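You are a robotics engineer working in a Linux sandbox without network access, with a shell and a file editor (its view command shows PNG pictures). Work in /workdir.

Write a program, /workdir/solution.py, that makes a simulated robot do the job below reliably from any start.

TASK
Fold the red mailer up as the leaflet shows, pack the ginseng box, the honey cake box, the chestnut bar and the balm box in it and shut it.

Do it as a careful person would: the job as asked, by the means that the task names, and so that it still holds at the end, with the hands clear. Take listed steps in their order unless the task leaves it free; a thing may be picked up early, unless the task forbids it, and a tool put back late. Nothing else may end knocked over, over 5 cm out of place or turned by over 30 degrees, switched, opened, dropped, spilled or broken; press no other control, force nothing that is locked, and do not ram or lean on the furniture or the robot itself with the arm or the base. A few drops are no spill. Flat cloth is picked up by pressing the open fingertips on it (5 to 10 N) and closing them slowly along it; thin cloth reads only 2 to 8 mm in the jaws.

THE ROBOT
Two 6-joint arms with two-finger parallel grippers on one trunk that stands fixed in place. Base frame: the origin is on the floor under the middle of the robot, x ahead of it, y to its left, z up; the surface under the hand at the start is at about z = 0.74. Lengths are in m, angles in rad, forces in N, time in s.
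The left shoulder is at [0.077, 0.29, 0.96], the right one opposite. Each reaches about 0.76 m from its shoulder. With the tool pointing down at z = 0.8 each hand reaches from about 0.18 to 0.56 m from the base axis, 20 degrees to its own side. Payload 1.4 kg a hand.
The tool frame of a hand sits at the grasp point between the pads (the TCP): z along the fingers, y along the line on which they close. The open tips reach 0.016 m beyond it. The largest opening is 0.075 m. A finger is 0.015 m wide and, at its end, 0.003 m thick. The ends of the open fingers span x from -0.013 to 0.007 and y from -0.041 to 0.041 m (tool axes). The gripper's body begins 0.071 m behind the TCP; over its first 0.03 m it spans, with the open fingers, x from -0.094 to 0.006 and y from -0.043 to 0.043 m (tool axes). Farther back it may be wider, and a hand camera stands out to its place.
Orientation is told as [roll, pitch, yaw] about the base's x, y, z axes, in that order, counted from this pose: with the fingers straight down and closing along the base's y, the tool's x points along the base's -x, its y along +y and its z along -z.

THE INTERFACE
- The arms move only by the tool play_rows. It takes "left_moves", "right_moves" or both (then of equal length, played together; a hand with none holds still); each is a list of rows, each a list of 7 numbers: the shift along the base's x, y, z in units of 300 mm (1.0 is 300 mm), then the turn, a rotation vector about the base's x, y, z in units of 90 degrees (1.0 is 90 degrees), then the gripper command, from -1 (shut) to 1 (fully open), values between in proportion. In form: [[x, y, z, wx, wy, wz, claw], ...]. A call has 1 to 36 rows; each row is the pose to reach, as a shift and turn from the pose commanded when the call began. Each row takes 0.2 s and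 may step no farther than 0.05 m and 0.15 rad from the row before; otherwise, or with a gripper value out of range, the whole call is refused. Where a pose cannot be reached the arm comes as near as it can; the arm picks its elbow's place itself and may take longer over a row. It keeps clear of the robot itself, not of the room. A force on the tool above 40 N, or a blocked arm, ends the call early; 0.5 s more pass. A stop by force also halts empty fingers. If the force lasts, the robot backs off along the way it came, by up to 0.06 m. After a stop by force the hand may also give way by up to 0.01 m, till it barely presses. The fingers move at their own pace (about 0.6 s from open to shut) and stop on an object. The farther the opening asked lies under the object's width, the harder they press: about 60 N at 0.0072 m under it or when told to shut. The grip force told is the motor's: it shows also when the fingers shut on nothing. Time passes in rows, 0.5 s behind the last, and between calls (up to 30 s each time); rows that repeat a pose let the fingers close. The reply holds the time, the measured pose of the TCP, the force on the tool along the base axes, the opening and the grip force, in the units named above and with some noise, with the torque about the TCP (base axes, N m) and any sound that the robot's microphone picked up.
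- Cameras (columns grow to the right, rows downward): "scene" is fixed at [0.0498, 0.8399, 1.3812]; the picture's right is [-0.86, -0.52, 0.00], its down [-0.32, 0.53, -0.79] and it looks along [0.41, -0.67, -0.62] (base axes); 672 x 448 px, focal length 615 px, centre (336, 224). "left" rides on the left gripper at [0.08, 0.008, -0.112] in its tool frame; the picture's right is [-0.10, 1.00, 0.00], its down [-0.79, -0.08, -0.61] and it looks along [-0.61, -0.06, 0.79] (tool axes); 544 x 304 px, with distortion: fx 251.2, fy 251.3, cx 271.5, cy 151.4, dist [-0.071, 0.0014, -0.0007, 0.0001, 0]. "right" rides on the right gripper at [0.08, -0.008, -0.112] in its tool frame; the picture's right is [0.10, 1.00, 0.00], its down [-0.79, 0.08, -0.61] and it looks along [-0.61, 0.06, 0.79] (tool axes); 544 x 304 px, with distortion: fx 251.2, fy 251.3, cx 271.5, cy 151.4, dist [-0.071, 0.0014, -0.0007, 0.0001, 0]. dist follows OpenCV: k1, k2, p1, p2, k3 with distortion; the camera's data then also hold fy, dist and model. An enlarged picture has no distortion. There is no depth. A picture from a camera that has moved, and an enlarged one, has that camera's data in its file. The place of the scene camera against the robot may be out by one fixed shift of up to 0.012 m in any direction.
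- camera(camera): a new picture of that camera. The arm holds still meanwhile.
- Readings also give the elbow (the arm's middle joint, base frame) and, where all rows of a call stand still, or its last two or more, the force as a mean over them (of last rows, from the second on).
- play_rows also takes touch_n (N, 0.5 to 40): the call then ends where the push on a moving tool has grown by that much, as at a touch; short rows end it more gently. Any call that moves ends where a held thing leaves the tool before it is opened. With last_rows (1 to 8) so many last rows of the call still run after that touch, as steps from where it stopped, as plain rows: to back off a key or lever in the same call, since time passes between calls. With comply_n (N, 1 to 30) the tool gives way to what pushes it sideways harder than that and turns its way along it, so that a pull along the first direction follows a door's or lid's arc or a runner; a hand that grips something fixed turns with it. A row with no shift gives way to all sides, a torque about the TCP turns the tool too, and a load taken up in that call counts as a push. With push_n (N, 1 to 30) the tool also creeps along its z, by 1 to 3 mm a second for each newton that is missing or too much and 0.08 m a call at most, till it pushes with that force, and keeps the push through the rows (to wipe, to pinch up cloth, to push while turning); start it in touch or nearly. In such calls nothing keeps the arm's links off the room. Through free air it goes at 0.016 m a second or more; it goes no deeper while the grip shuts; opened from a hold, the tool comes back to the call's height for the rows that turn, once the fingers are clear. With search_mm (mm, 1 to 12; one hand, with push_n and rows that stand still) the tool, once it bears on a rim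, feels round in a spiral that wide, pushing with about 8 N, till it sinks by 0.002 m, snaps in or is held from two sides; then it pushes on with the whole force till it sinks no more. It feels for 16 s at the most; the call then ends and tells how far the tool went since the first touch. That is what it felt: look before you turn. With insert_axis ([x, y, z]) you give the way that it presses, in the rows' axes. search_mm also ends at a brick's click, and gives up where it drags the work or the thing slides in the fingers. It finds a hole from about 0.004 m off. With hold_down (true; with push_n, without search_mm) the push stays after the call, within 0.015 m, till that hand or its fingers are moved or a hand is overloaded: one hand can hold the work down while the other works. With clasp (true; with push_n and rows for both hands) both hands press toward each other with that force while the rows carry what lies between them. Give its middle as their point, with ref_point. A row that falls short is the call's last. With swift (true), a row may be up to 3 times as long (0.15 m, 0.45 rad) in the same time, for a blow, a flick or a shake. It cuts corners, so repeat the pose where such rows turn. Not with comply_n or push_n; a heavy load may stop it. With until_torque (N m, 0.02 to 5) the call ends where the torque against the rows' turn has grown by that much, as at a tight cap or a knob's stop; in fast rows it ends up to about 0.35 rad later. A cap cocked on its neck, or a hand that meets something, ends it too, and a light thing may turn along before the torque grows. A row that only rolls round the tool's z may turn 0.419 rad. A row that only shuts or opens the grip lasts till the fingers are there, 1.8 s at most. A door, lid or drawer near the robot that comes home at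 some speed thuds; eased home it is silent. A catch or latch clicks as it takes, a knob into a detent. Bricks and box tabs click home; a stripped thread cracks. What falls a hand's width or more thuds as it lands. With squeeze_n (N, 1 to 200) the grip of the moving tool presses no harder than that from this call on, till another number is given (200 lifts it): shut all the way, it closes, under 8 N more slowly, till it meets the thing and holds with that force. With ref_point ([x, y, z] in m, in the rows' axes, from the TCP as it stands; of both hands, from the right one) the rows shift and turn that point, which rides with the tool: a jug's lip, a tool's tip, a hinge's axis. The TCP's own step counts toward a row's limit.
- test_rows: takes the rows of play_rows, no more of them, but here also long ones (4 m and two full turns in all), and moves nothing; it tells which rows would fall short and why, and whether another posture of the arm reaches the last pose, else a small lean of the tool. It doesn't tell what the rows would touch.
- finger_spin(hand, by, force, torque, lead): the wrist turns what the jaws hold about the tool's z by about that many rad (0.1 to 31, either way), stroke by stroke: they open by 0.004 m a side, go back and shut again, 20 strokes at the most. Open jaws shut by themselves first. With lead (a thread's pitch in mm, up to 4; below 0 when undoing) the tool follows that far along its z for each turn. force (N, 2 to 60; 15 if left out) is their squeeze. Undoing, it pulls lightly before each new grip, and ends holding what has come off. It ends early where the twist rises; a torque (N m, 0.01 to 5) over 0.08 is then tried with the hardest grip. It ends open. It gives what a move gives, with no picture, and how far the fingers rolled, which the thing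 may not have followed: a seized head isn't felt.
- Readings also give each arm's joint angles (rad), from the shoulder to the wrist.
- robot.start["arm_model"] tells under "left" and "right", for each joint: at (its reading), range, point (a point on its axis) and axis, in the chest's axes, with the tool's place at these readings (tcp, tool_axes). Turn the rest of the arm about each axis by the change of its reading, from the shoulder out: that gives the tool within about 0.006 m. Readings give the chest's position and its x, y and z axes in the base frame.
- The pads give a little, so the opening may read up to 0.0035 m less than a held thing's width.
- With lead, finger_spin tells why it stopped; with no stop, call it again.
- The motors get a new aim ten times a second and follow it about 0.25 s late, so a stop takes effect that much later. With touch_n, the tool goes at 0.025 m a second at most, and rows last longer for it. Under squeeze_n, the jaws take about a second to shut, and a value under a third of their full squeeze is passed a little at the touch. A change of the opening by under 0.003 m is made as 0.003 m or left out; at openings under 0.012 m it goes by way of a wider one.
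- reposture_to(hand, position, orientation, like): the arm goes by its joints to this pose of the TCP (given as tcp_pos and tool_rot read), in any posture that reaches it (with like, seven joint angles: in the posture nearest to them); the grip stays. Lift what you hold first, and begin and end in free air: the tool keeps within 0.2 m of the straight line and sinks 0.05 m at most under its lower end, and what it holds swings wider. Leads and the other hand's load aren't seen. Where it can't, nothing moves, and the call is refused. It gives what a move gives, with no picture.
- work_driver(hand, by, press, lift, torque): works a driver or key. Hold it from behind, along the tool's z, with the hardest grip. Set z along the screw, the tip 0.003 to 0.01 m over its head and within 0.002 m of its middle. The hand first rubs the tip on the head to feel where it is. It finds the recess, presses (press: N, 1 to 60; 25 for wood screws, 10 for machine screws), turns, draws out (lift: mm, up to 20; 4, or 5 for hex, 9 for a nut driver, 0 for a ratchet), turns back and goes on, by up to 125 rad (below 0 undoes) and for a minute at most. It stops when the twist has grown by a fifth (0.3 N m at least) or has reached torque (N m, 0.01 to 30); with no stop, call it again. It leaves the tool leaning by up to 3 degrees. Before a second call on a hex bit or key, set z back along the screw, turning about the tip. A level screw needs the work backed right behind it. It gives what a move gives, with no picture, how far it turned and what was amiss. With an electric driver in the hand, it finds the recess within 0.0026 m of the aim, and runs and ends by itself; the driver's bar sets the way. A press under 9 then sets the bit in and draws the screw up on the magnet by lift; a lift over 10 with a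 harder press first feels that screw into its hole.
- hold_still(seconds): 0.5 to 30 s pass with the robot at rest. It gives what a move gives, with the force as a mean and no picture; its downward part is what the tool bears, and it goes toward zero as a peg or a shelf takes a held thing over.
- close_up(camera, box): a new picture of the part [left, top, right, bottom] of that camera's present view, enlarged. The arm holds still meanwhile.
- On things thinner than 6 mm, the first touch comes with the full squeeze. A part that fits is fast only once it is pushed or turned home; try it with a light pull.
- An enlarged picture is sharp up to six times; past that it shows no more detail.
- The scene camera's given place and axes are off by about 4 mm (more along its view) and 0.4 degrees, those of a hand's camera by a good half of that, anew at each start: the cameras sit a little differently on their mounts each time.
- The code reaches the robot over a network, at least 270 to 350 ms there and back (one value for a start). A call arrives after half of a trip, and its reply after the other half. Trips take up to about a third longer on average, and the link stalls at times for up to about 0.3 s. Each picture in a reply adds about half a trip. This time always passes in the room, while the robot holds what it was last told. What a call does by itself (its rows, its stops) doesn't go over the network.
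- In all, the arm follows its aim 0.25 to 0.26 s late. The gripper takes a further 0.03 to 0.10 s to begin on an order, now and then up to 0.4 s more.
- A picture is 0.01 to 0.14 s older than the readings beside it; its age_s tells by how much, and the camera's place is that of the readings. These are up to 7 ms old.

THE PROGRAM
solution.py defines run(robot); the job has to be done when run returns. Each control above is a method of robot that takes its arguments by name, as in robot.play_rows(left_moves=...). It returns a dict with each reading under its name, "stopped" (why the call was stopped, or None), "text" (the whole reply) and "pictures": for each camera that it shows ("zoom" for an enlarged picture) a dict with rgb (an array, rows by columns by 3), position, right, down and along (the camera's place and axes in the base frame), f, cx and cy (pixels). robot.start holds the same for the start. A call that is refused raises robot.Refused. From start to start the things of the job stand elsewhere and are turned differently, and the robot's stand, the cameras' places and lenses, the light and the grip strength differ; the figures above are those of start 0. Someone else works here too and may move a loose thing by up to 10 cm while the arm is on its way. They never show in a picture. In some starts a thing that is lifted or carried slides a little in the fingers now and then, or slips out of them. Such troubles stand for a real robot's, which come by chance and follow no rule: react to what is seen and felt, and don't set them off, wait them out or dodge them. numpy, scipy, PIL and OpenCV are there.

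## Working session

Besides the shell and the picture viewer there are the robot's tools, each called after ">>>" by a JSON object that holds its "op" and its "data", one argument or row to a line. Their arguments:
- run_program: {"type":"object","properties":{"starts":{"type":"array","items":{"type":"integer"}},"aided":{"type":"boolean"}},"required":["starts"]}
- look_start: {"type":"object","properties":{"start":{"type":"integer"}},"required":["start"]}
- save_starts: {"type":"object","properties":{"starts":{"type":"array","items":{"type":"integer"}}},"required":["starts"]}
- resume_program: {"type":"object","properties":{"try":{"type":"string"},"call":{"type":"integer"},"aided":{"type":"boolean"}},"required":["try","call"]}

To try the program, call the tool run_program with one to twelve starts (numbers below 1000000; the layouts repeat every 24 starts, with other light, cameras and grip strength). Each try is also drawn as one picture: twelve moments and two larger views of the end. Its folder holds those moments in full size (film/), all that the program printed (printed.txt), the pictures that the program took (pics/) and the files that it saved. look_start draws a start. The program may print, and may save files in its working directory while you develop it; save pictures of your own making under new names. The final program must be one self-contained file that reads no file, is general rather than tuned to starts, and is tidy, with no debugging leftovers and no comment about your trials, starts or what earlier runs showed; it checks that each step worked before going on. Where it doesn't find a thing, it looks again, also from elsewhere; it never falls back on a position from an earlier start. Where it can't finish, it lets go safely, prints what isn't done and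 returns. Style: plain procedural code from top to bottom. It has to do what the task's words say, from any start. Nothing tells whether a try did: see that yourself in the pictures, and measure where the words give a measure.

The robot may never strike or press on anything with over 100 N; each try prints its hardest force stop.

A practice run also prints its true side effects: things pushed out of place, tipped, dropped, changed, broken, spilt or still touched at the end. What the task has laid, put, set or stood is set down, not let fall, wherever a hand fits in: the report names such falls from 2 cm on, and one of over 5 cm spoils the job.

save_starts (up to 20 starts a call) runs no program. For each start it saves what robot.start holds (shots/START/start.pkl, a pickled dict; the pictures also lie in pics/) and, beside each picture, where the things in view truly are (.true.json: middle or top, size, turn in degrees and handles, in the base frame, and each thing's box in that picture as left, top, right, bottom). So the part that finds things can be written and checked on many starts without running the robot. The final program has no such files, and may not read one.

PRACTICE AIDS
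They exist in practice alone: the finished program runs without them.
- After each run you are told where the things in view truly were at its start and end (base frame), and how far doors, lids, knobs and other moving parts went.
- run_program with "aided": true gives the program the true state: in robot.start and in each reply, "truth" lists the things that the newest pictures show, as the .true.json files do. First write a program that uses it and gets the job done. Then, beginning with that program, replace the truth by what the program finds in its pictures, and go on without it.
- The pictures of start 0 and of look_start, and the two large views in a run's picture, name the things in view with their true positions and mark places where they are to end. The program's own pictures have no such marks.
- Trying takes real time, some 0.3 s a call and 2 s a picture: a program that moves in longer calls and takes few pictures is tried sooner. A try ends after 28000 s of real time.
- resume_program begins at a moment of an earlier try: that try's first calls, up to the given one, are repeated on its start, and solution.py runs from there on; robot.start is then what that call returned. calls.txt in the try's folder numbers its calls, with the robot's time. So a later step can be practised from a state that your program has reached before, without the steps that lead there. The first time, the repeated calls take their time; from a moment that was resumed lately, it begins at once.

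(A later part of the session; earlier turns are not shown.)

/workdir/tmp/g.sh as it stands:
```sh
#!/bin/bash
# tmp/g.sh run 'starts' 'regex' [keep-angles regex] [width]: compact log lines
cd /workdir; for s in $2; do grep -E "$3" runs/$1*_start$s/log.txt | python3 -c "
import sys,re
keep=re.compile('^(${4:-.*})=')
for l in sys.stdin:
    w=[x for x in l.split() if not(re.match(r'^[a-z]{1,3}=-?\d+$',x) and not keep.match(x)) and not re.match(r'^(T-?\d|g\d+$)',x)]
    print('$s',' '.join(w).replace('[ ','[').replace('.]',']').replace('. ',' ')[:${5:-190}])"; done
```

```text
start 17: the program ran to its end; ended at 1164 s after 509 calls; force stops 0; side effects: none; picture: runs/058_start17/film.png
truly, at the start (base frame, m): red mailer middle [0.433, 0.107, 0.741], turned -122.0 degrees; ginseng box middle [0.366, 0.396, 0.749], turned 25.0 degrees; red mailer inside top [0.436, 0.105, 0.743], turned -122.0 degrees; honey cake box middle [0.534, 0.432, 0.749], turned -94.0 degrees; chestnut bar middle [0.434, -0.227, 0.748], turned 101.0 degrees; balm box middle [0.629, -0.208, 0.749], turned -19.0 degrees; red mailer right inner wall middle [0.321, -0.07, 0.742], turned to 0.0 degrees (shut 90.0, open 0.0); red mailer right wall top middle [0.34, -0.041, 0.742], turned to 0.0 degrees (shut 90.0, open 0.0); red mailer right outer wall middle [0.358, -0.011, 0.742], turned to 0.0 degrees (shut 90.0, open 0.0); red mailer right back ear middle [0.443, -0.058, 0.741], turned to 0.0 degrees (shut 90.0, open 0.0); red mailer right front ear middle [0.279, 0.045, 0.742], turned to 0.0 degrees (shut 90.0, open 0.0); red mailer front wall middle [0.35, 0.159, 0.742], turned to 0.0 degrees (shut 90.0, open 0.0); red mailer left front ear middle [0.423, 0.273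, 0.741], turned to -0.0 degrees (shut 90.0, open 0.0); red mailer right lid wing middle [0.535, -0.099, 0.742], turned to 0.0 degrees (shut 90.0, open 0.0); red mailer left outer wall middle [0.508, 0.226, 0.741], turned to 0.0 degrees (shut 90.0, open 0.0); red mailer back wall middle [0.516, 0.055, 0.741], turned to 0.0 degrees (shut 90.0, open 0.0)
truly, at the end (base frame, m): red mailer middle [0.379, 0.017, 0.741], turned -95.0 degrees; balm box middle [0.378, -0.011, 0.752], turned -5.0 degrees; red mailer left wall top middle [0.388, 0.122, 0.805], turned to 89.4 degrees (shut 90.0, open 0.0); red mailer left lid wing middle [0.385, 0.112, 0.791], turned to 94.1 degrees (shut 90.0, open 0.0); red mailer left outer wall middle [0.388, 0.125, 0.773], turned to 89.6 degrees (shut 90.0, open 0.0); red mailer right wall top middle [0.369, -0.088, 0.805], turned to 89.3 degrees (shut 90.0, open 0.0); green lead middle [0.447, -0.525, 0.743]; red mailer right outer wall middle [0.369, -0.091, 0.773], turned to 89.6 degrees (shut 90.0, open 0.0); red mailer right lid wing middle [0.368, -0.076, 0.791], turned to 97.9 degrees (shut 90.0, open 0.0); red lead middle [0.342, -0.617, 0.743]; red plug middle [0.448, -0.591, 0.746], turned -90.0 degrees; green plug middle [0.553, -0.499, 0.746], turned -90.0 degrees; red mailer tuck flap middle [0.317, 0.023, 0.795], turned to 95.5 degrees (shut 90.0, open 0.0); red mailer lid middle [0.382, 0.017, 0.814], turned to 82.5 degrees (shut 90.0, open 0.0); red mailer front wall middle [0.312, 0.023, 0.773], turned to 89.5 degrees (shut 90.0, open 0.0); green plug middle [0.553, -0.551, 0.746], turned -90.0 degrees
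truly, parts that move: red mailer right inner wall turns from 90 (shut) to 0 (open) degrees: 0 at the start, 0 to 108.4 on the way, 90.1 at the end; red mailer right wall top turns from 90 (shut) to 0 (open) degrees: 0 at the start, 0 to 99.4 on the way, 89.3 at the end; red mailer right outer wall turns from 90 (shut) to 0 (open) degrees: 0 at the start, 0 to 90.4 on the way, 89.6 at the end; red mailer right back ear turns from 90 (shut) to 0 (open) degrees: 0 at the start, -23.3 to 150.4 on the way, 89.6 at the end; red mailer right front ear turns from 90 (shut) to 0 (open) degrees: 0 at the start, -5.6 to 151.9 on the way, 89.6 at the end; red mailer front wall turns from 90 (shut) to 0 (open) degrees: 0 at the start, 0 to 137.5 on the way, 89.5 at the end; red mailer left front ear turns from 90 (shut) to 0 (open) degrees: -0 at the start, -5.6 to 149.2 on the way, 89.6 at the end; red mailer right lid wing turns from 90 (shut) to 0 (open) degrees: 0 at the start, -10.2 to 159.8 on the way, 97.9 at the end

start 18: the program ran to its end; ended at 1274 s after 568 calls; force stops 1, the hardest at 41 N; side effects: none; picture: runs/058_start18/film.png
truly, at the start (base frame, m): red mailer middle [0.317, -0.143, 0.741], turned -85.0 degrees; ginseng box middle [0.324, 0.3, 0.749], turned 167.0 degrees; red mailer inside top [0.321, -0.142, 0.743], turned -85.0 degrees; honey cake box middle [0.441, 0.139, 0.749], turned 179.0 degrees; chestnut bar middle [0.555, -0.375, 0.748], turned -54.0 degrees; balm box middle [0.381, -0.444, 0.749], turned 13.0 degrees; red mailer right outer wall middle [0.329, -0.282, 0.741], turned to 0.0 degrees (shut 90.0, open 0.0); red mailer right front ear middle [0.232, -0.285, 0.741], turned to -0.0 degrees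 (shut 90.0, open 0.0); red mailer right wall top middle [0.331, -0.317, 0.741], turned to 0.0 degrees (shut 90.0, open 0.0); red mailer right inner wall middle [0.334, -0.351, 0.741], turned to 0.0 degrees (shut 90.0, open 0.0); red mailer right back ear middle [0.425, -0.269, 0.741], turned to 0.0 degrees (shut 90.0, open 0.0); red mailer front wall middle [0.22, -0.151, 0.741], turned to 0.0 degrees (shut 90.0, open 0.0); red mailer back wall middle [0.415, -0.135, 0.741], turned to -0.0 degrees (shut 90.0, open 0.0); red mailer right lid wing middle [0.522, -0.247, 0.741], turned to 0.0 degrees (shut 90.0, open 0.0); red mailer left front ear middle [0.209, -0.016, 0.741], turned to -0.0 degrees (shut 90.0, open 0.0); red mailer lid middle [0.511, -0.127, 0.741], turned to -0.0 degrees (shut 90.0, open 0.0)
truly, at the end (base frame, m): red mailer left wall top middle [0.387, 0.11, 0.805], turned to 88.1 degrees (shut 90.0, open 0.0); red mailer right wall top middle [0.366, -0.099, 0.805], turned to 89.8 degrees (shut 90.0, open 0.0); red mailer left outer wall middle [0.387, 0.114, 0.773], turned to 89.6 degrees (shut 90.0, open 0.0); red mailer left inner wall middle [0.386, 0.107, 0.774], turned to 91.3 degrees (shut 90.0, open 0.0); red mailer left lid wing middle [0.386, 0.1, 0.779], turned to 94.7 degrees (shut 90.0, open 0.0); red mailer right outer wall middle [0.365, -0.102, 0.773], turned to 89.6 degrees (shut 90.0, open 0.0); red mailer right inner wall middle [0.366, -0.095, 0.773], turned to 89.5 degrees (shut 90.0, open 0.0); red mailer right lid wing middle [0.367, -0.089, 0.779], turned to 95.0 degrees (shut 90.0, open 0.0); mailer leaflet middle [0.629, 0.285, 0.873], turned -87.0 degrees; red mailer lid middle [0.377, 0.006, 0.802], turned to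 91.5 degrees (shut 90.0, open 0.0); red mailer front wall middle [0.31, 0.012, 0.773], turned to 89.4 degrees (shut 90.0, open 0.0); red mailer tuck flap middle [0.313, 0.012, 0.772], turned to 88.0 degrees (shut 90.0, open 0.0); red mailer back wall middle [0.442, -0.001, 0.773], turned to 90.5 degrees (shut 90.0, open 0.0); green lead middle [0.347, -0.725, 0.743]; green plug middle [0.453, -0.699, 0.746], turned -90.0 degrees
truly, parts that move: red mailer right outer wall turns from 90 (shut) to 0 (open) degrees: 0 at the start, 0 to 90.4 on the way, 89.6 at the end; red mailer right front ear turns from 90 (shut) to 0 (open) degrees: -0 at the start, -5.2 to 152.7 on the way, 89.6 at the end; red mailer right wall top turns from 90 (shut) to 0 (open) degrees: 0 at the start, -0.1 to 99.3 on the way, 89.8 at the end; red mailer right inner wall turns from 90 (shut) to 0 (open) degrees: 0 at the start, 0 to 109.8 on the way, 89.5 at the end; red mailer right back ear turns from 90 (shut) to 0 (open) degrees: 0 at the start, -26.5 to 150.5 on the way, 89.6 at the end; red mailer front wall turns from 90 (shut) to 0 (open) degrees: 0 at the start, 0 to 137.3 on the way, 89.4 at the end; red mailer back wall turns from 90 (shut) to 0 (open) degrees: -0 at the start, -0 to 91.2 on the way, 90.5 at the end; red mailer right lid wing turns from 90 (shut) to 0 (open) degrees: 0 at the start, -9.9 to 159.8 on the way, 95 at the end

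start 22: the program ran to its end; ended at 1415 s after 606 calls; force stops 0; side effects: none; picture: runs/058_start22/film.png
truly, at the start (base frame, m): red mailer middle [0.392, -0.242, 0.741], turned -74.0 degrees; ginseng box middle [0.293, 0.123, 0.749], turned 70.0 degrees; red mailer inside top [0.396, -0.241, 0.743], turned -74.0 degrees; honey cake box middle [0.411, 0.07, 0.749], turned 15.0 degrees; chestnut bar middle [0.255, -0.498, 0.748], turned -170.0 degrees; balm box middle [0.465, -0.553, 0.749], turned -112.0 degrees; red mailer left inner wall middle [0.334, -0.041, 0.741], turned to 0.0 degrees (shut 90.0, open 0.0); red mailer left wall top middle [0.343, -0.074, 0.741], turned to 0.0 degrees (shut 90.0, open 0.0); red mailer left front ear middle [0.262, -0.139, 0.741], turned to -0.0 degrees (shut 90.0, open 0.0); red mailer left outer wall middle [0.353, -0.107, 0.741], turned to 0.0 degrees (shut 90.0, open 0.0); red mailer left back ear middle [0.448, -0.086, 0.741], turned to 0.0 degrees (shut 90.0, open 0.0); red mailer front wall middle [0.298, -0.269, 0.741], turned to 0.0 degrees (shut 90.0, open 0.0); red mailer right front ear middle [0.336, -0.398, 0.741], turned to -0.0 degrees (shut 90.0, open 0.0); red mailer right outer wall middle [0.43, -0.377, 0.741], turned to 0.0 degrees (shut 90.0, open 0.0); red mailer left lid wing middle [0.547, -0.072, 0.741], turned to 0.0 degrees (shut 90.0, open 0.0); red mailer right wall top middle [0.44, -0.41, 0.741], turned to 0.0 degrees (shut 90.0, open 0.0)
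truly, at the end (base frame, m): red mailer middle [0.369, 0.006, 0.741], turned -97.0 degrees; ginseng box middle [0.38, 0.072, 0.752], turned -8.0 degrees; honey cake box middle [0.383, 0.023, 0.752], turned -8.0 degrees; balm box middle [0.378, -0.021, 0.752], turned -8.0 degrees; red mailer left lid wing middle [0.377, 0.101, 0.822], turned to 94.4 degrees (shut 90.0, open 0.0); red mailer left wall top middle [0.381, 0.111, 0.805], turned to 89.3 degrees (shut 90.0, open 0.0); red mailer right lid wing middle [0.355, -0.088, 0.822], turned to 92.7 degrees (shut 90.0, open 0.0); red mailer right wall top middle [0.357, -0.098, 0.805], turned to 89.3 degrees (shut 90.0, open 0.0); red mailer left outer wall middle [0.382, 0.114, 0.773], turned to 89.6 degrees (shut 90.0, open 0.0); red mailer right outer wall middle [0.357, -0.101, 0.773], turned to 89.6 degrees (shut 90.0, open 0.0); red mailer right inner wall middle [0.357, -0.094, 0.774], turned to 90.0 degrees (shut 90.0, open 0.0); mailer leaflet middle [0.612, 0.286, 0.873], turned -93.0 degrees; red mailer tuck flap middle [0.301, 0.014, 0.866], turned to 55.8 degrees (shut 90.0, open 0.0); red mailer lid middle [0.38, 0.005, 0.841], turned to 55.0 degrees (shut 90.0, open 0.0); red mailer front wall middle [0.304, 0.014, 0.773], turned to 91.0 degrees (shut 90.0, open 0.0); green lead middle [0.347, -0.725, 0.743]
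truly, parts that move: red mailer left inner wall turns from 90 (shut) to 0 (open) degrees: 0 at the start, 0 to 108.8 on the way, 89.7 at the end; red mailer left wall top turns from 90 (shut) to 0 (open) degrees: 0 at the start, 0 to 98.8 on the way, 89.3 at the end; red mailer left front ear turns from 90 (shut) to 0 (open) degrees: -0 at the start, -3.1 to 90 on the way, 89.6 at the end; red mailer left outer wall turns from 90 (shut) to 0 (open) degrees: 0 at the start, -0.1 to 90.4 on the way, 89.6 at the end; red mailer left back ear turns from 90 (shut) to 0 (open) degrees: 0 at the start, -19.8 to 147.2 on the way, 89.6 at the end; red mailer front wall turns from 90 (shut) to 0 (open) degrees: 0 at the start, 0 to 136 on the way, 91 at the end; red mailer right front ear turns from 90 (shut) to 0 (open) degrees: -0 at the start, -3.1 to 152.5 on the way, 89.6 at the end; red mailer right outer wall turns from 90 (shut) to 0 (open) degrees: 0 at the start, 0 to 90.4 on the way, 89.6 at the end
```

```bash
cd /workdir; tmp/g.sh 058 '1 3 5 10 12 15 17 18 2' '^(\(71|eased.*o7|down.*o7|pressed.*o7|Stop|The mailer|look.* flap=)' '(l|tf|llw|rlw)' 210
```

```text
1 look 0.12 #516 t1153 err [-0 -1.3 -0.6] lid=-1/-1 flap=45/45
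1 look 0.08 #522 t1167 err [0.6 -0.9 -1.1] lid=-0/-1 flap=43/45
1 (71, 111) #539 l[27 -22 86] lag[1 8 4] F[-1 -4.2 1.9] o49.7 r[38 82 40] lag[0 -8 2] F[0.3 2.5 -0.2] l=70 rlw=94 tf=116 |M[-1 8 1] 0
1 eased #540 l[28 -43 91] lag[-4 -12 -5] F[-0.2 0.2 2.9] o75.0 r[38 76 38] lag[-1 1 2] F[-0 0.4 -0.6] l=67 rlw=94 tf=102 |M[-0 -1 1] 0
1 down #541 l[28 -50 64] lag[-4 -8 -4] F[0.6 0.6 3 ] o75.0 l=87 rlw=94 tf=92 |M[-0 -1 1] 0
1 pressed #546 l[23 -50 58] lag[-12 -13 -10] F[0.3 -1.4 10.3] o75.0 l=91 rlw=94 tf=89 |M[-0 -1 1] 0
1 look 0.04 #553 t1235 err [0.1 -0.2 -0.2] lid=86/91 flap=90/89
1 The mailer is folded, packed and shut.
3 look 0.13 #470 t1060 err [0 -1.1 0.7] lid=0/-0 flap=44/44
3 look 0.09 #476 t1074 err [0.4 1.2 1.2] lid=1/-0 flap=43/44
3 (71, 111) #493 l[26 -21 85] lag[2 13 8] F[-0 -4.3 1.8] o49.5 r[37 84 42] lag[1 -10 0] F[0 -0.1 0.2] l=74 rlw=96 tf=110 |M[2 12 1] -1
3 eased #494 l[26 -49 89] lag[-2 -7 -3] F[-1.6 -0.6 2.9] o74.8 r[36 78 42] lag[1 -1 -1] F[-0.3 -0 0.3] l=70 rlw=96 tf=102 |M[2 1 1] -1
3 down #495 l[25 -52 70] lag[-1 -6 -10] F[-4.9 -7.3 22.2] o74.5 l=82 rlw=96 tf=96 |M[2 1 1] -1
3 pressed #499 l[24 -52 71] lag[-11 -13 -9] F[-0.7 -1.6 9.9] o74.8 l=83 rlw=98 tf=95 |M[2 2 1] -1
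3 look 0.04 #506 t1141 err [-2.6 1.3 0.5] lid=82/83 flap=88/95
3 The mailer is folded, packed and shut.
5 look 0.10 #494 t1124 err [-1.1 0.4 0.2] lid=1/-0 flap=44/44
5 look 0.08 #500 t1138 err [-0.5 -0.1 -0.4] lid=1/-0 flap=41/44
5 (71, 111) #519 l[25 -20 86] lag[3 18 11] F[-0.2 -5.6 1.9] o50.0 r[38 85 40] lag[0 -11 2] F[0.8 5.1 -0.8] l=77 rlw=94 tf=115 |M[-0 14 1] -3
5 eased #520 l[26 -52 88] lag[-1 -4 -2] F[-0.9 -0.6 0.3] o74.8 r[39 76 39] lag[-1 1 1] F[-0.2 0.1 0.7] l=73 rlw=94 tf=101 |M[0 -1 1] -3
5 down #521 l[24 -54 71] lag[0 -5 -11] F[-4.7 -7.9 26.5] o74.2 l=82 rlw=94 tf=96 |M[0 -1 1] -3
5 pressed #525 l[23 -52 73] lag[-12 -13 -10] F[1 -1.3 10.6] o74.7 l=83 rlw=94 tf=95 |M[0 0 1] -3
5 look 0.03 #532 t1205 err [-2 0.6 -0.2] lid=83/83 flap=90/95
5 The mailer is folded, packed and shut.
10 look 0.10 #501 t1163 err [-0.4 1 -0.5] lid=-0/-1 flap=45/46
10 look 0.08 #507 t1176 err [0.8 0.7 -0.8] lid=-0/-1 flap=43/46
10 (71, 111) #524 l[25 -18 86] lag[3 18 11] F[-1.6 -5.8 1.6] o48.8 r[38 87 40] lag[-0 -13 2] F[-0.7 3.9 -0.2] l=74 rlw=99 tf=116 |M[-1 14 1] -2
10 eased #525 l[27 -44 91] lag[-3 -11 -5] F[-0.2 0.8 2.9] o74.9 r[38 78 40] lag[-0 -1 -0] F[-0.3 -0.6 -0.3] l=67 rlw=99 tf=102 |M[1 1 1] -2
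10 down #526 l[26 -49 70] lag[-2 -9 -10] F[-2.8 -4.3 17.8] o74.9 l=82 rlw=99 tf=96 |M[1 1 1] -2
10 pressed #529 l[24 -48 71] lag[-12 -13 -10] F[0.4 -1.3 8.8] o74.9 l=83 rlw=101 tf=95 |M[1 1 1] -2
10 look 0.04 #536 t1242 err [-0.6 3.1 0.4] lid=84/82 flap=90/96
10 The mailer is folded, packed and shut.
12 look 0.12 #520 t1222 err [-0.7 -2.7 -0.4] lid=-0/-1 flap=47/46
12 look 0.09 #526 t1236 err [0.6 0.3 -0.4] lid=0/-1 flap=43/46
12 (71, 111) #543 l[27 -24 85] lag[1 10 4] F[0 -3.9 1.9] o50.2 r[38 81 37] lag[-0 -7 5] F[1 3 -0.7] l=71 rlw=96 tf=113 |M[1 7 1] 0
12 eased #544 l[28 -45 91] lag[-4 -10 -5] F[-0.3 0.6 3.4] o74.8 r[39 76 31] lag[-1 1 6] F[0.6 -1.4 1 ] l=67 rlw=96 tf=102 |M[1 -0 1] -1
12 down #545 l[27 -52 64] lag[-3 -6 -4] F[-1.5 -0.3 2.4] o74.8 l=88 rlw=96 tf=92 |M[1 -0 1] -1
12 pressed #550 l[24 -51 57] lag[-12 -13 -10] F[-0.9 -2 11.3] o74.8 l=91 rlw=96 tf=88 |M[1 -0 1] -1
12 look 0.04 #558 t1307 err [0.5 0.4 0.5] lid=87/92 flap=90/88
12 The mailer is folded, packed and shut.
15 look 0.09 #476 t1046 err [-2.5 -0.4 1 ] lid=-0/-1 flap=43/45
15 look 0.10 #482 t1057 err [-0.1 -2.1 -0 ] lid=0/-1 flap=43/45
15 (71, 111) #502 l[28 -29 83] lag[-0 1 -2] F[0.1 -1.4 3.6] o48.6 r[38 80 41] lag[-0 -6 1] F[0.3 1.7 -0.2] l=71 rlw=95 tf=108 |M[-2 8 1] -1
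15 eased #503 l[28 -49 92] lag[-4 -10 -5] F[1 1.9 2.6] o74.9 r[39 76 40] lag[-1 1 0] F[-0.2 0.7 -0.1] l=67 rlw=95 tf=103 |M[-3 1 1] -1
15 down #504 l[28 -55 64] lag[-4 -6 -4] F[-0 1 2.4] o74.9 l=87 rlw=94 tf=92 |M[-3 1 1] -1
15 pressed #509 l[25 -53 57] lag[-11 -13 -9] F[-0.5 -2.8 11.7] o74.9 l=92 rlw=94 tf=88 |M[-2 1 1] -1
15 look 0.05 #516 t1127 err [-0.8 -0.7 -0.3] lid=88/92 flap=90/88
15 The mailer is folded, packed and shut.
17 look 0.11 #467 t1065 err [-1.4 -1 -0 ] lid=-1/-0 flap=46/45
17 look 0.11 #473 t1080 err [0.1 -0.1 -0.3] lid=-0/-0 flap=43/45
17 (71, 111) #493 l[28 -30 83] lag[0 2 -1] F[-0.4 -3.1 2.9] o49.7 r[37 80 41] lag[1 -6 1] F[-0.4 1.5 -0.2] l=72 rlw=95 tf=106 |M[-1 7 1] -1
17 eased #494 l[27 -53 91] lag[-3 -6 -4] F[0.2 1.1 1.3] o75.0 r[35 78 41] lag[1 -1 0] F[0 -0.2 -0.2] l=71 rlw=95 tf=102 |M[-1 0 1] -1
17 down #495 l[26 -55 71] lag[-1 -6 -11] F[-6.2 -9.3 24.2] o74.6 l=82 rlw=96 tf=96 |M[-1 0 1] -1
17 pressed #499 l[25 -55 72] lag[-13 -14 -10] F[0.1 0.2 9.4] o75.0 l=83 rlw=98 tf=95 |M[-1 0 1] -1
17 look 0.04 #506 t1150 err [-2.2 -0.2 -0 ] lid=81/82 flap=87/96
17 The mailer is folded, packed and shut.
18 look 0.13 #526 t1178 err [1.9 1.6 -1 ] lid=-1/-1 flap=46/46
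18 look 0.17 #532 t1191 err [2.8 1.2 -0.7] lid=-2/-1 flap=45/46
18 (71, 111) #551 l[28 -29 83] lag[0 2 -1] F[-1.2 -3.3 1.9] o49.6 r[37 80 39] lag[1 -6 3] F[0.2 1.7 -0.2] l=71 rlw=95 tf=110 |M[1 6 1] -0
18 eased #552 l[27 -50 91] lag[-3 -8 -4] F[-0.5 0.4 0.3] o75.0 r[37 77 38] lag[0 -0 1] F[-0.2 0.1 0 ] l=69 rlw=95 tf=102 |M[1 -1 1] -0
18 down #553 l[27 -56 63] lag[-3 -4 -3] F[-0.6 0.7 2.9] o74.8 l=88 rlw=95 tf=91 |M[1 -1 1] -0
18 pressed #558 l[24 -55 57] lag[-12 -12 -9] F[-0.5 -2.4 12.6] o74.8 l=91 rlw=95 tf=88 |M[1 -1 1] -0
18 look 0.06 #565 t1261 err [1.1 2.1 -0.4] lid=87/92 flap=87/88
18 The mailer is folded, packed and shut.
2 look 0.10 #515 t1188 err [0.4 -1.7 -0.4] lid=0/-1 flap=45/46
2 look 0.08 #521 t1201 err [1.5 -0.8 -0.8] lid=1/-1 flap=42/46
2 (71, 111) #538 l[25 -19 86] lag[3 16 9] F[-0.9 -4.2 2.1] o50.2 r[39 86 41] lag[-1 -12 1] F[-0.7 4.9 0.2] l=73 rlw=94 tf=115 |M[0 13 1] -1
2 eased #539 l[26 -49 90] lag[-1 -7 -4] F[-0.4 -0.1 2.7] o74.8 r[41 78 41] lag[-2 -1 0] F[0.7 -0.4 0.7] l=69 rlw=94 tf=102 |M[-1 -1 1] -1
2 down #540 l[25 -52 70] lag[-1 -6 -10] F[-4.7 -7.5 23.3] o74.4 l=82 rlw=94 tf=96 |M[-1 -1 1] -1
2 pressed #546 l[20 -58 65] lag[-18 -22 -9] F[1.3 1.2 4.4] o75.0 l=85 rlw=94 tf=94 |M[-2 -2 1] -1
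2 look 0.04 #553 t1270 err [-1.1 0.4 -0.3] lid=87/85 flap=90/94
2 The mailer is folded, packed and shut.
```

```bash
cd /workdir && tmp/g.sh 058 '6' '.' '(l)' 210; tmp/g.sh 058 '22' '^(\(|eased.*o7|down.*o7|pressed.*o7|Stop|The mailer|look.* (flap|wing)=|.*!!)' '(l|tf|llw|rlw)' 180 | tail -60
```

```text
6 tie [2.1 -6 0 ] [0.1 0.7 0.1 -0.5 -1.6 -3.2] [0.2 -0.1 -0.3 -2.7 -1.6 -0.3]
6 layout 6 table [328 892 -650 494] easel [700 42] gins[-2 -3] hone[-6 16] ches[-0 -1] balm[1 -1]
6 sight #34 hone 0.50 0.15 at [622 177.3 283.2] err [2.2 -4.7 0.2] z9 tilt0
6 sight #36 hone 0.22 0.20 at [622 175.7 283.2] err [0.6 -4.4 0.2] z9 tilt0
6 sight #38 hone 0.60 0.18 at [621.7 176 283.2] err [1 -4.1 0.2] z9 tilt0
6 sight #54 hone 0.23 0.05 at [551.3 365 409.8] err [201 21.7 -53.2] z9 tilt0
6 sight #56 hone 0.25 0.20 at [619.3 190.3 114 ] err [15.5 -5.1 11 ] z9 tilt0
6 sight #58 hone 0.46 0.20 at [621.7 176.3 283.2] err [1.3 -4.2 0.2] z9 tilt0
6 sight #60 hone 0.11 0.14 at [616.7 188.3 114 ] err [14.1 -2 11 ] z9 tilt0
6 Stopped: the honey cake box was not seen clearly Not done: laying the blank straight, raising the front and back walls, folding the ears in, folding and locking the side walls, packing the items, folding the wi
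22 (31, 78, 20) #496 l[27 -8 171] lag[1 7 0] F[-0.3 0.4 4.2] o59.8 r[39 75 42] lag[-1 -1 0] F[0.3 0.6 -0.7] llw=95 l=34 rlw=93 tf=66 |M[1 -2 1] 0
22 (38, 90, 8) #497 l[27 -20 151] lag[1 11 0] F[-1.5 -2.1 4.4] o51.8 r[39 75 42] lag[-1 -1 0] F[-0.2 0.8 -0.1] llw=95 l=42 rlw=93 tf=76 |M[1 -1 1] 0
22 (43, 102, 2) #498 l[27 -25 135] lag[1 16 2] F[-1.8 -4.7 3.1] o46.5 r[39 76 42] lag[-1 -2 -0] F[0.2 1.7 1.2] l=48 rlw=93 tf=86 |M[1 0 1] 0
22 (43, 102, 2) #499 l[27 -20 136] lag[1 17 3] F[0.3 -3.7 3.4] o46.5 r[38 78 42] lag[-0 -4 -0] F[-0.7 2.6 0.1] l=46 rlw=93 tf=93 |M[1 2 1] 1
22 (48, 112) #500 l[27 -18 124] lag[1 15 5] F[0.2 -3.8 3.8] o40.9 r[38 79 42] lag[-0 -5 0] F[-0.6 1.3 0.1] l=52 rlw=93 tf=112 |M[1 4 1] 0
22 (55, 116) #501 l[27 -22 112] lag[1 14 7] F[1 -3.4 2.2] o40.9 r[38 80 42] lag[-0 -6 0] F[-0.3 2.6 0.4] l=58 rlw=93 tf=116 |M[1 4 1] 0
22 (62, 116) #502 l[27 -25 103] lag[1 13 6] F[0.6 -4.3 3.3] o40.9 r[38 80 42] lag[-0 -6 0] F[-0.5 3.7 0.2] l=63 rlw=93 tf=117 |M[1 5 1] 0
22 (67, 114) #503 l[27 -22 93] lag[1 8 4] F[-0.1 -3.1 1.4] o45.5 r[38 80 42] lag[-0 -6 0] F[0.2 2.5 -0.3] l=63 rlw=93 tf=120 |M[1 5 1] 0
22 (67, 114) #504 l[28 -23 95] lag[0 3 2] F[-0.3 -1.8 0.4] o45.8 r[38 80 42] lag[-0 -6 0] F[-0.1 2.4 -0.8] l=63 rlw=93 tf=119 |M[1 5 1] 0
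22 (67, 114) #505 l[28 -24 94] lag[-0 -0 -1] F[-1.5 -0.7 1.3] o45.8 r[38 80 42] lag[-0 -6 0] F[-0.5 2.5 0 ] l=62 rlw=93 tf=118 |M[1 5 1] 0
22 (71, 111) #506 l[28 -28 86] lag[-0 -1 -2] F[-1.7 -0.5 2.3] o48.6 r[39 80 42] lag[-1 -6 0] F[0 2.3 0 ] l=67 rlw=93 tf=113 |M[1 5 1] 0
22 eased #507 l[28 -48 91] lag[-4 -10 -5] F[-0.3 1.4 0.7] o74.9 r[39 77 43] lag[-1 0 -1] F[0.5 0.4 0.2] l=66 rlw=93 tf=72 |M[2 -3 1] 0
22 down #508 l[28 -55 65] lag[-4 -6 -5] F[-0.9 0.4 6.9] o74.9 l=86 rlw=93 tf=59 |M[2 -3 1] 0
22 pressed #512 l[25 -56 62] lag[-17 -21 -11] F[-0.1 -0.2 10 ] o74.9 l=87 rlw=93 tf=51 |M[2 -3 1] 0
22 look 0.03 #519 t1187 err [1.2 1.4 -0.9] lid=57/55 flap=53/57
22 look 0.03 #523 t1200 err [1.9 0.7 -0.9] lid=57/55 flap=53/57
22 (38, 90, 8) #526 l[29 -15 151] lag[-1 0 -1] F[0.4 -2 -0.6] o52.2 r[39 74 42] lag[-1 0 0] F[-0.5 1.3 -0.7] llw=95 l=54 rlw=93 tf=64 |M[1 -2 1] 1
22 (43, 102, 2) #527 l[27 -23 136] lag[1 2 0] F[0.6 -0.7 0 ] o46.2 r[39 74 42] lag[-1 -0 -0] F[0.1 2.5 0.2] llw=95 l=59 rlw=93 tf=64 |M[1 -2 1] 1
22 (48, 112) #528 l[27 -31 124] lag[1 9 3] F[0.7 -2 0.8] o40.6 r[39 75 42] lag[-1 -1 -0] F[0.1 0.8 -0.5] llw=95 l=67 rlw=93 tf=64 |M[1 -1 1] -0
22 (48, 112) #529 l[28 -17 128] lag[-0 3 1] F[0.8 1 0.9] o40.3 r[39 76 42] lag[-1 -2 -0] F[0 0.9 0 ] llw=95 l=64 rlw=93 tf=64 |M[-0 0 1] -0
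22 (48, 112) #530 l[28 -18 128] lag[-0 -2 -0] F[-0.9 -0.9 0.7] o40.3 r[39 76 42] lag[-1 -2 -0] F[0.4 0.8 -0.9] llw=95 l=64 rlw=93 tf=64 |M[-0 0 1] -0
22 (55, 116) #531 l[28 -25 114] lag[-0 -2 -1] F[0.9 0.9 0.5] o40.3 r[39 75 42] lag[-1 -1 -0] F[-0.2 0.7 0.1] llw=95 l=71 rlw=93 tf=64 |M[-0 0 1] -0
22 (62, 116) #532 l[28 -30 102] lag[-0 -3 -2] F[0.4 0.5 1.3] o43.0 r[39 75 42] lag[-1 -1 -0] F[0.4 0.2 0.1] llw=95 l=77 rlw=93 tf=64 |M[1 0 1] -0
22 (67, 114) #533 l[28 -32 93] lag[-0 -3 -3] F[-0.8 0.6 1.7] o46.2 r[39 75 42] lag[-1 -1 -0] F[-0.7 1.4 -0.1] llw=95 l=82 rlw=93 tf=64 |M[1 0 1] -0
22 (71, 111) #534 l[29 -33 85] lag[-1 -3 -4] F[-0.9 -0.2 4.2] o49.0 r[39 75 42] lag[-1 -1 -0] F[-0.4 -0 0.4] llw=95 l=86 rlw=93 tf=59 |M[1 0 1] -0
22 eased #535 l[26 -55 88] lag[-2 -4 -1] F[-1 -1 0.3] o74.9 r[39 77 43] lag[-0 0 -1] F[-1.1 0.3 0.7] llw=95 l=71 rlw=93 tf=59 |M[1 -3 1] -0
22 down #536 l[26 -59 65] lag[-1 -2 -4] F[-2.2 -2.5 10.3] o74.5 llw=95 l=86 rlw=93 tf=55 |M[1 -3 1] -0
22 pressed #539 l[23 -59 63] lag[-12 -12 -9] F[-0.3 -2.5 12.3] o74.9 llw=95 l=87 rlw=93 tf=48 |M[1 -3 1] -0
22 look 0.03 #546 t1254 err [1.3 1.4 -0.4] lid=57/55 flap=52/56
22 look 0.03 #550 t1266 err [2.1 0.9 -0.2] lid=57/55 flap=52/56
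22 (31, 78, 20) #553 l[28 -4 171] lag[-0 -0 1] F[0.3 -0.4 -0.2] o58.8 r[38 73 43] lag[-0 1 -1] F[-0.2 -0 -0.3] llw=95 l=55 rlw=93 tf=61 |M[1 -2 1] 0
22 (38, 90, 8) #554 l[28 -16 152] lag[-0 -1 -1] F[0.5 0.4 -0.5] o51.8 r[38 73 43] lag[-0 1 -1] F[0.2 0.2 -0.2] llw=95 l=55 rlw=93 tf=61 |M[1 -2 1] 0
22 (43, 102, 2) #555 l[28 -24 135] lag[-0 2 1] F[0.8 0.2 1.4] o47.3 r[38 73 43] lag[-0 1 -1] F[-0.6 0.5 -0.3] llw=95 l=59 rlw=93 tf=61 |M[1 -2 1] 0
22 (48, 112) #556 l[28 -31 124] lag[0 9 4] F[0.6 -1.7 2.2] o41.6 r[38 74 42] lag[0 -0 -0] F[0.1 1.9 -1 ] llw=95 l=67 rlw=93 tf=61 |M[1 -1 1] 0
22 (48, 112) #557 l[27 -19 128] lag[1 5 2] F[-1.1 -1 0.1] o41.3 r[38 75 43] lag[0 -1 -1] F[-0.2 0.7 -0.9] llw=94 l=64 rlw=93 tf=61 |M[1 -1 1] 0
22 (55, 116) #558 l[28 -22 116] lag[-0 -1 -0] F[0.5 1.3 0.4] o41.3 r[38 75 43] lag[0 -1 -1] F[-0.6 1.1 -1.3] llw=94 l=70 rlw=93 tf=61 |M[1 -1 1] 0
22 (55, 116) #559 l[28 -24 115] lag[-0 -3 -2] F[-0.3 0.8 -0.2] o41.3 r[38 75 43] lag[0 -1 -1] F[0.6 1.3 -0.6] llw=94 l=70 rlw=93 tf=61 |M[1 -1 1] 0
22 (62, 116) #560 l[29 -31 102] lag[-1 -4 -2] F[-1.5 0.3 0.7] o41.3 r[38 75 43] lag[0 -1 -1] F[0.4 1 0 ] llw=94 l=77 rlw=93 tf=61 |M[1 -1 1] 0
22 (67, 114) #561 l[29 -33 93] lag[-1 -3 -3] F[0 0.7 0.5] o44.1 r[38 75 43] lag[0 -1 -1] F[0.3 0.7 -0.6] llw=94 l=82 rlw=93 tf=61 |M[1 -1 1] 0
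22 (71, 111) #562 l[29 -33 86] lag[-1 -4 -4] F[-0.7 -0.6 4.7] o50.0 r[38 75 43] lag[0 -1 -1] F[-0.4 0.6 -0.3] llw=94 l=86 rlw=93 tf=59 |M[1 -1 1] 0
22 eased #563 l[25 -55 88] lag[-1 -3 -1] F[-0.2 -0.6 0.8] o74.9 r[38 77 44] lag[-0 0 -2] F[-0.2 -0.2 -0.6] llw=94 l=71 rlw=93 tf=59 |M[2 -6 1] 0
22 down #564 l[25 -59 64] lag[-1 -1 -4] F[-1.7 -4.4 11.5] o74.9 llw=94 l=86 rlw=93 tf=54 |M[2 -6 1] 0
22 pressed #567 l[23 -59 62] lag[-11 -12 -9] F[-0.5 -1.6 11.7] o74.9 llw=94 l=87 rlw=93 tf=49 |M[2 -6 1] 0
22 look 0.04 #574 t1326 err [1.4 1.1 -0.8] lid=57/55 flap=52/56
22 look 0.03 #578 t1339 err [2 0.1 -0.8] lid=57/55 flap=53/56
22 (38, 90, 8) #581 l[29 -16 151] lag[-1 0 0] F[0.3 -1.9 0.4] o52.2 r[39 74 42] lag[-1 -0 -0] F[0.2 0.7 -0.1] llw=94 l=55 rlw=93 tf=66 |M[0 -1 1] 1
22 (43, 102, 2) #582 l[28 -22 136] lag[0 2 0] F[0 -0.1 0.4] o45.8 r[39 74 42] lag[-1 -0 -0] F[-0.4 1.2 -0.3] llw=94 l=59 rlw=93 tf=66 |M[0 -1 1] 1
22 (48, 112) #583 l[28 -30 124] lag[0 9 3] F[-0.5 -1.3 1.3] o42.3 r[39 75 42] lag[-1 -1 0] F[-0.8 1 -0.8] llw=94 l=67 rlw=93 tf=66 |M[0 -1 1] 1
22 (48, 112) #584 l[29 -28 125] lag[-1 13 4] F[-0.4 -2.5 2 ] o42.3 r[38 76 42] lag[-0 -2 -0] F[-0.3 0.8 -0.8] llw=94 l=66 rlw=93 tf=66 |M[0 0 1] 1
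22 (48, 112) #585 l[29 -12 130] lag[-1 4 0] F[-1 0.4 0.4] o42.0 r[38 77 42] lag[-0 -3 -0] F[0.7 1 -0.2] llw=94 l=63 rlw=93 tf=66 |M[-0 1 1] -0
22 (55, 116) #586 l[29 -19 115] lag[-1 -3 -1] F[1.3 1.5 0.8] o42.0 r[38 76 42] lag[-0 -2 -0] F[-0.1 0.2 -0.5] llw=94 l=70 rlw=93 tf=66 |M[-0 1 1] -0
22 (55, 116) #587 l[30 -24 113] lag[-2 -5 -1] F[0.7 1.1 -0.1] o42.0 r[38 76 42] lag[-0 -2 -0] F[-0.2 0.7 -0.6] llw=94 l=71 rlw=93 tf=66 |M[-0 1 1] -0
22 (62, 116) #588 l[29 -30 102] lag[-1 -5 -1] F[0.7 1.6 0.6] o42.0 r[38 76 42] lag[-0 -2 -0] F[-0.5 1 0.1] llw=94 l=78 rlw=93 tf=66 |M[-0 1 1] -0
22 (67, 114) #589 l[29 -33 93] lag[-1 -4 -2] F[0.8 1.9 0.3] o44.8 r[38 76 42] lag[-0 -2 -0] F[-0.7 1.2 -1.5] llw=94 l=82 rlw=93 tf=66 |M[0 0 1] -0
22 (71, 111) #590 l[29 -32 86] lag[-1 -4 -4] F[-0.1 -0.4 4.9] o50.8 r[38 76 42] lag[-0 -2 -0] F[0.5 0.2 -0.6] llw=94 l=86 rlw=93 tf=60 |M[0 0 1] -0
22 eased #591 l[25 -56 88] lag[-1 -2 -2] F[-0.2 0.1 0.8] o74.9 r[39 78 43] lag[-1 -1 -1] F[-0 -1.7 0.9] llw=94 l=71 rlw=93 tf=59 |M[3 -7 1] -1
22 down #592 l[25 -60 65] lag[-1 -0 -4] F[-2.2 -4.4 11.3] o74.5 llw=94 l=86 rlw=93 tf=55 |M[3 -7 1] -1
22 pressed #596 l[23 -63 62] lag[-16 -22 -10] F[-0.3 -0.9 11.7] o74.9 llw=94 l=87 rlw=93 tf=48 |M[3 -7 1] -1
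22 look 0.04 #603 t1401 err [1.2 1.6 -0.1] lid=57/55 flap=52/56
22 Stopped: the lid does not stay shut Not done: shutting the lid
```

```bash
cd /workdir && for s in 1 12 15 18 22 3 5 10 17 2; do echo "$s $(grep '   items' runs/058_start$s/log.txt | tail -1 | sed 's/\. */ /g; s/  */ /g')"; done; tmp/g.sh 058 '1 12 15 18 22 3 5 10 17 2' '^(held.*lw|look.* wing=[89])' '(llw|rlw)' 120 | grep -v "left wing.*right wing"
```

```text
1  items hone[-18 8 12 ] y-1 t0 gins[-64 2 12 ] y0 t0 balm[26 3 12 ] y-1 t0 ches[69 4 11 ] y0 t0
12  items hone[-17 9 12 ] y1 t0 gins[-63 12 12 ] y1 t0 balm[27 8 12 ] y0 t0 ches[69 4 11 ] y0 t0
15  items hone[-18 6 12 ] y-2 t0 gins[-65 4 12 ] y0 t0 balm[27 2 12 ] y0 t0 ches[71 5 11 ] y0 t0
18  items hone[-17 8 12 ] y-1 t0 gins[-64 1 12 ] y-1 t0 balm[27 4 12 ] y-1 t0 ches[71 4 11 ] y0 t0
22  items hone[-17 9 12 ] y-2 t0 gins[-64 1 12 ] y-0 t0 balm[26 9 12 ] y-2 t0 ches[70 6 11 ] y1 t0
3  items hone[-18 7 12 ] y-2 t0 gins[-64 2 12 ] y-1 t0 balm[26 5 12 ] y-1 t0 ches[71 4 11 ] y-1 t0
5  items hone[-18 6 12 ] y-1 t0 gins[-65 -5 12 ] y0 t0 balm[25 5 12 ] y-1 t0 ches[70 2 11 ] y0 t0
10  items hone[-18 9 12 ] y-2 t0 gins[-64 3 12 ] y-1 t0 balm[27 4 12 ] y1 t0 ches[70 6 11 ] y0 t0
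17  items hone[-20 7 12 ] y-1 t0 gins[-65 3 12 ] y-1 t0 balm[26 3 12 ] y-1 t0 ches[72 5 11 ] y1 t0
2  items hone[-21 6 12 ] y-2 t0 gins[-68 1 12 ] y-1 t0 balm[22 5 12 ] y-2 t0 ches[65 3 11 ] y0 t0
1 held #473 r[59 56 118] lag[-3 4 5] F[-0.2 -1.1 -0.8] rlw=158 |M[-1 -1 1] 0
1 look 0.08 #478 t1056 err [1 -1.5 -0 ] lid=-1/-4 right wing=84/94
1 held #499 l[-59 57 119] lag[1 4 4] F[-0.6 -1.4 0.3] llw=159 |M[-1 0 1] 1
1 look 0.08 #504 t1116 err [-0.2 -0.9 -0.5] lid=-1/-2 left wing=84/95
12 held #463 r[59 57 118] lag[-1 2 5] F[1.2 -2.8 -1.4] rlw=162 |M[1 1 1] 0
12 look 0.10 #468 t1086 err [-0.6 -1.1 0.2] lid=-1/-2 right wing=83/96
12 held #489 l[-59 58 120] lag[1 4 3] F[-0.2 -1.4 0.4] llw=161 |M[-1 1 1] 0
12 look 0.10 #494 t1148 err [-2.6 2.9 0.2] lid=-2/-2 left wing=80/96
12 held #503 l[-58 62 119] lag[2 4 4] F[-0.7 -0.6 0.4] llw=163 |M[4 3 1] -0
12 look 0.09 #508 t1184 err [-1.9 2 0 ] lid=-2/-4 left wing=84/98
15 held #419 r[60 57 118] lag[-2 4 5] F[0.3 -1.3 0.7] rlw=160 |M[-0 -1 1] 0
15 look 0.10 #424 t914 err [-1 -4 -0.9] lid=-1/-2 right wing=87/96
15 held #445 l[-78 66 128] lag[36 -16 -5] F[-11 1.9 3.8] llw=119 |M[15 0 1] -5
15 held #459 l[-58 56 119] lag[2 3 4] F[-0.5 -2.7 -0.8] llw=156 |M[-1 3 1] -0
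15 look 0.08 #464 t1010 err [-2.6 -0 0.7] lid=-1/-2 left wing=85/93
18 held #484 r[60 57 119] lag[-3 3 4] F[1 -2.3 -0.5] rlw=160 |M[2 0 1] 1
18 look 0.16 #489 t1084 err [-0.6 2.2 -1.1] lid=-2/-2 right wing=84/95
18 held #509 l[-59 56 117] lag[2 5 6] F[-0.9 -1.4 -0.6] llw=159 |M[0 0 1] 0
18 look 0.13 #514 t1141 err [1.3 1.1 -0.7] lid=-1/-4 left wing=84/95
22 held #440 r[60 55 119] lag[-2 4 4] F[0.3 -2.1 0 ] rlw=156 |M[1 -2 1] 0
22 look 0.08 #445 t1008 err [2.6 0.4 0.1] lid=-2/-2 right wing=85/93
22 held #465 l[-59 58 120] lag[2 3 3] F[-1.6 -1.5 -0.2] llw=159 |M[-1 -1 1] -0
22 look 0.08 #470 t1067 err [-0.1 -0 0.6] lid=-2/-2 left wing=83/95
3 held #428 r[60 56 119] lag[-1 3 4] F[0.5 -1 1.4] rlw=161 |M[2 -0 1] 0
3 look 0.11 #433 t964 err [1.4 0.1 0.7] lid=-1/-2 right wing=84/96
3 held #453 l[-59 59 119] lag[1 3 4] F[-0.4 -1.7 0.3] llw=162 |M[-1 -1 1] -1
3 look 0.09 #458 t1024 err [-0.6 -0 1.5] lid=-1/-1 left wing=84/96
5 held #438 r[59 56 119] lag[-2 4 4] F[0.8 -1.5 0.1] rlw=157 |M[2 -0 1] 0
5 look 0.07 #443 t993 err [-0.2 -0.2 0.1] lid=-1/-2 right wing=85/94
5 held #463 l[-59 57 118] lag[2 4 5] F[-0.4 -1.7 0.7] llw=158 |M[1 0 1] -0
5 look 0.08 #468 t1052 err [0.7 2.2 -0.5] lid=-0/-4 left wing=80/94
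5 held #477 l[-59 60 119] lag[1 4 4] F[-0.9 -1.6 0.6] llw=166 |M[2 0 1] 0
5 look 0.07 #482 t1088 err [-1.2 1.6 0.3] lid=-1/-4 left wing=83/99
10 held #445 r[60 56 119] lag[-2 4 4] F[0.3 -1.9 0.2] rlw=159 |M[2 -0 1] 0
10 look 0.10 #450 t1030 err [-0.2 -0.5 -0.2] lid=-1/-1 right wing=80/95
10 held #459 r[58 61 119] lag[-1 3 4] F[-0.6 -1.9 0.3] rlw=165 |M[-1 0 1] 0
10 look 0.10 #464 t1068 err [0.5 0.9 -0.1] lid=-1/-4 right wing=83/99
10 held #484 l[-59 58 118] lag[1 4 5] F[-1.6 -1.8 0 ] llw=160 |M[1 1 1] 0
10 look 0.07 #489 t1125 err [-1 1.1 -0.3] lid=-1/-4 left wing=84/95
17 held #424 r[60 57 119] lag[-3 3 4] F[0.9 -1.7 0.8] rlw=160 |M[0 -1 1] -0
17 look 0.08 #429 t968 err [1.6 -1.5 0.9] lid=-1/-2 right wing=84/95
17 held #450 l[-60 58 120] lag[2 4 3] F[-1.1 -2 0.7] llw=158 |M[-1 2 1] -0
17 look 0.07 #455 t1028 err [-1.9 -0.6 0.2] lid=-2/-4 left wing=84/94
2 held #430 r[78 65 128] lag[-36 -17 -5] F[10.5 1.8 4.7] rlw=113 |M[-18 -5 1] 4
2 look 0.06 #435 t982 err [-0.5 -2.5 0.5] lid=4/6 right wing=80/66
2 held #444 r[58 56 119] lag[-2 3 4] F[0.6 -0.6 0.8] rlw=159 |M[-2 -0 1] -0
2 look 0.09 #449 t1018 err [0.4 -3.1 0.1] lid=-1/-2 right wing=84/95
2 held #470 l[-59 56 118] lag[2 4 5] F[-0.6 -0.9 0.3] llw=158 |M[-2 0 1] -1
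2 look 0.06 #475 t1078 err [1 -2.8 -0.3] lid=-2/-1 left wing=83/94
2 held #484 l[-56 62 120] lag[1 3 3] F[-0.5 -1.6 0.4] llw=170 |M[-2 -0 1] 0
2 look 0.06 #489 t1116 err [0.1 -1.8 -0.3] lid=-2/-1 left wing=83/102
2 held #498 l[-58 64 119] lag[1 3 4] F[0.2 -1.8 1.2] llw=172 |M[-2 -0 1] 0
2 look 0.06 #503 t1152 err [0.2 -1.7 -0.4] lid=-2/-2 left wing=83/103
```

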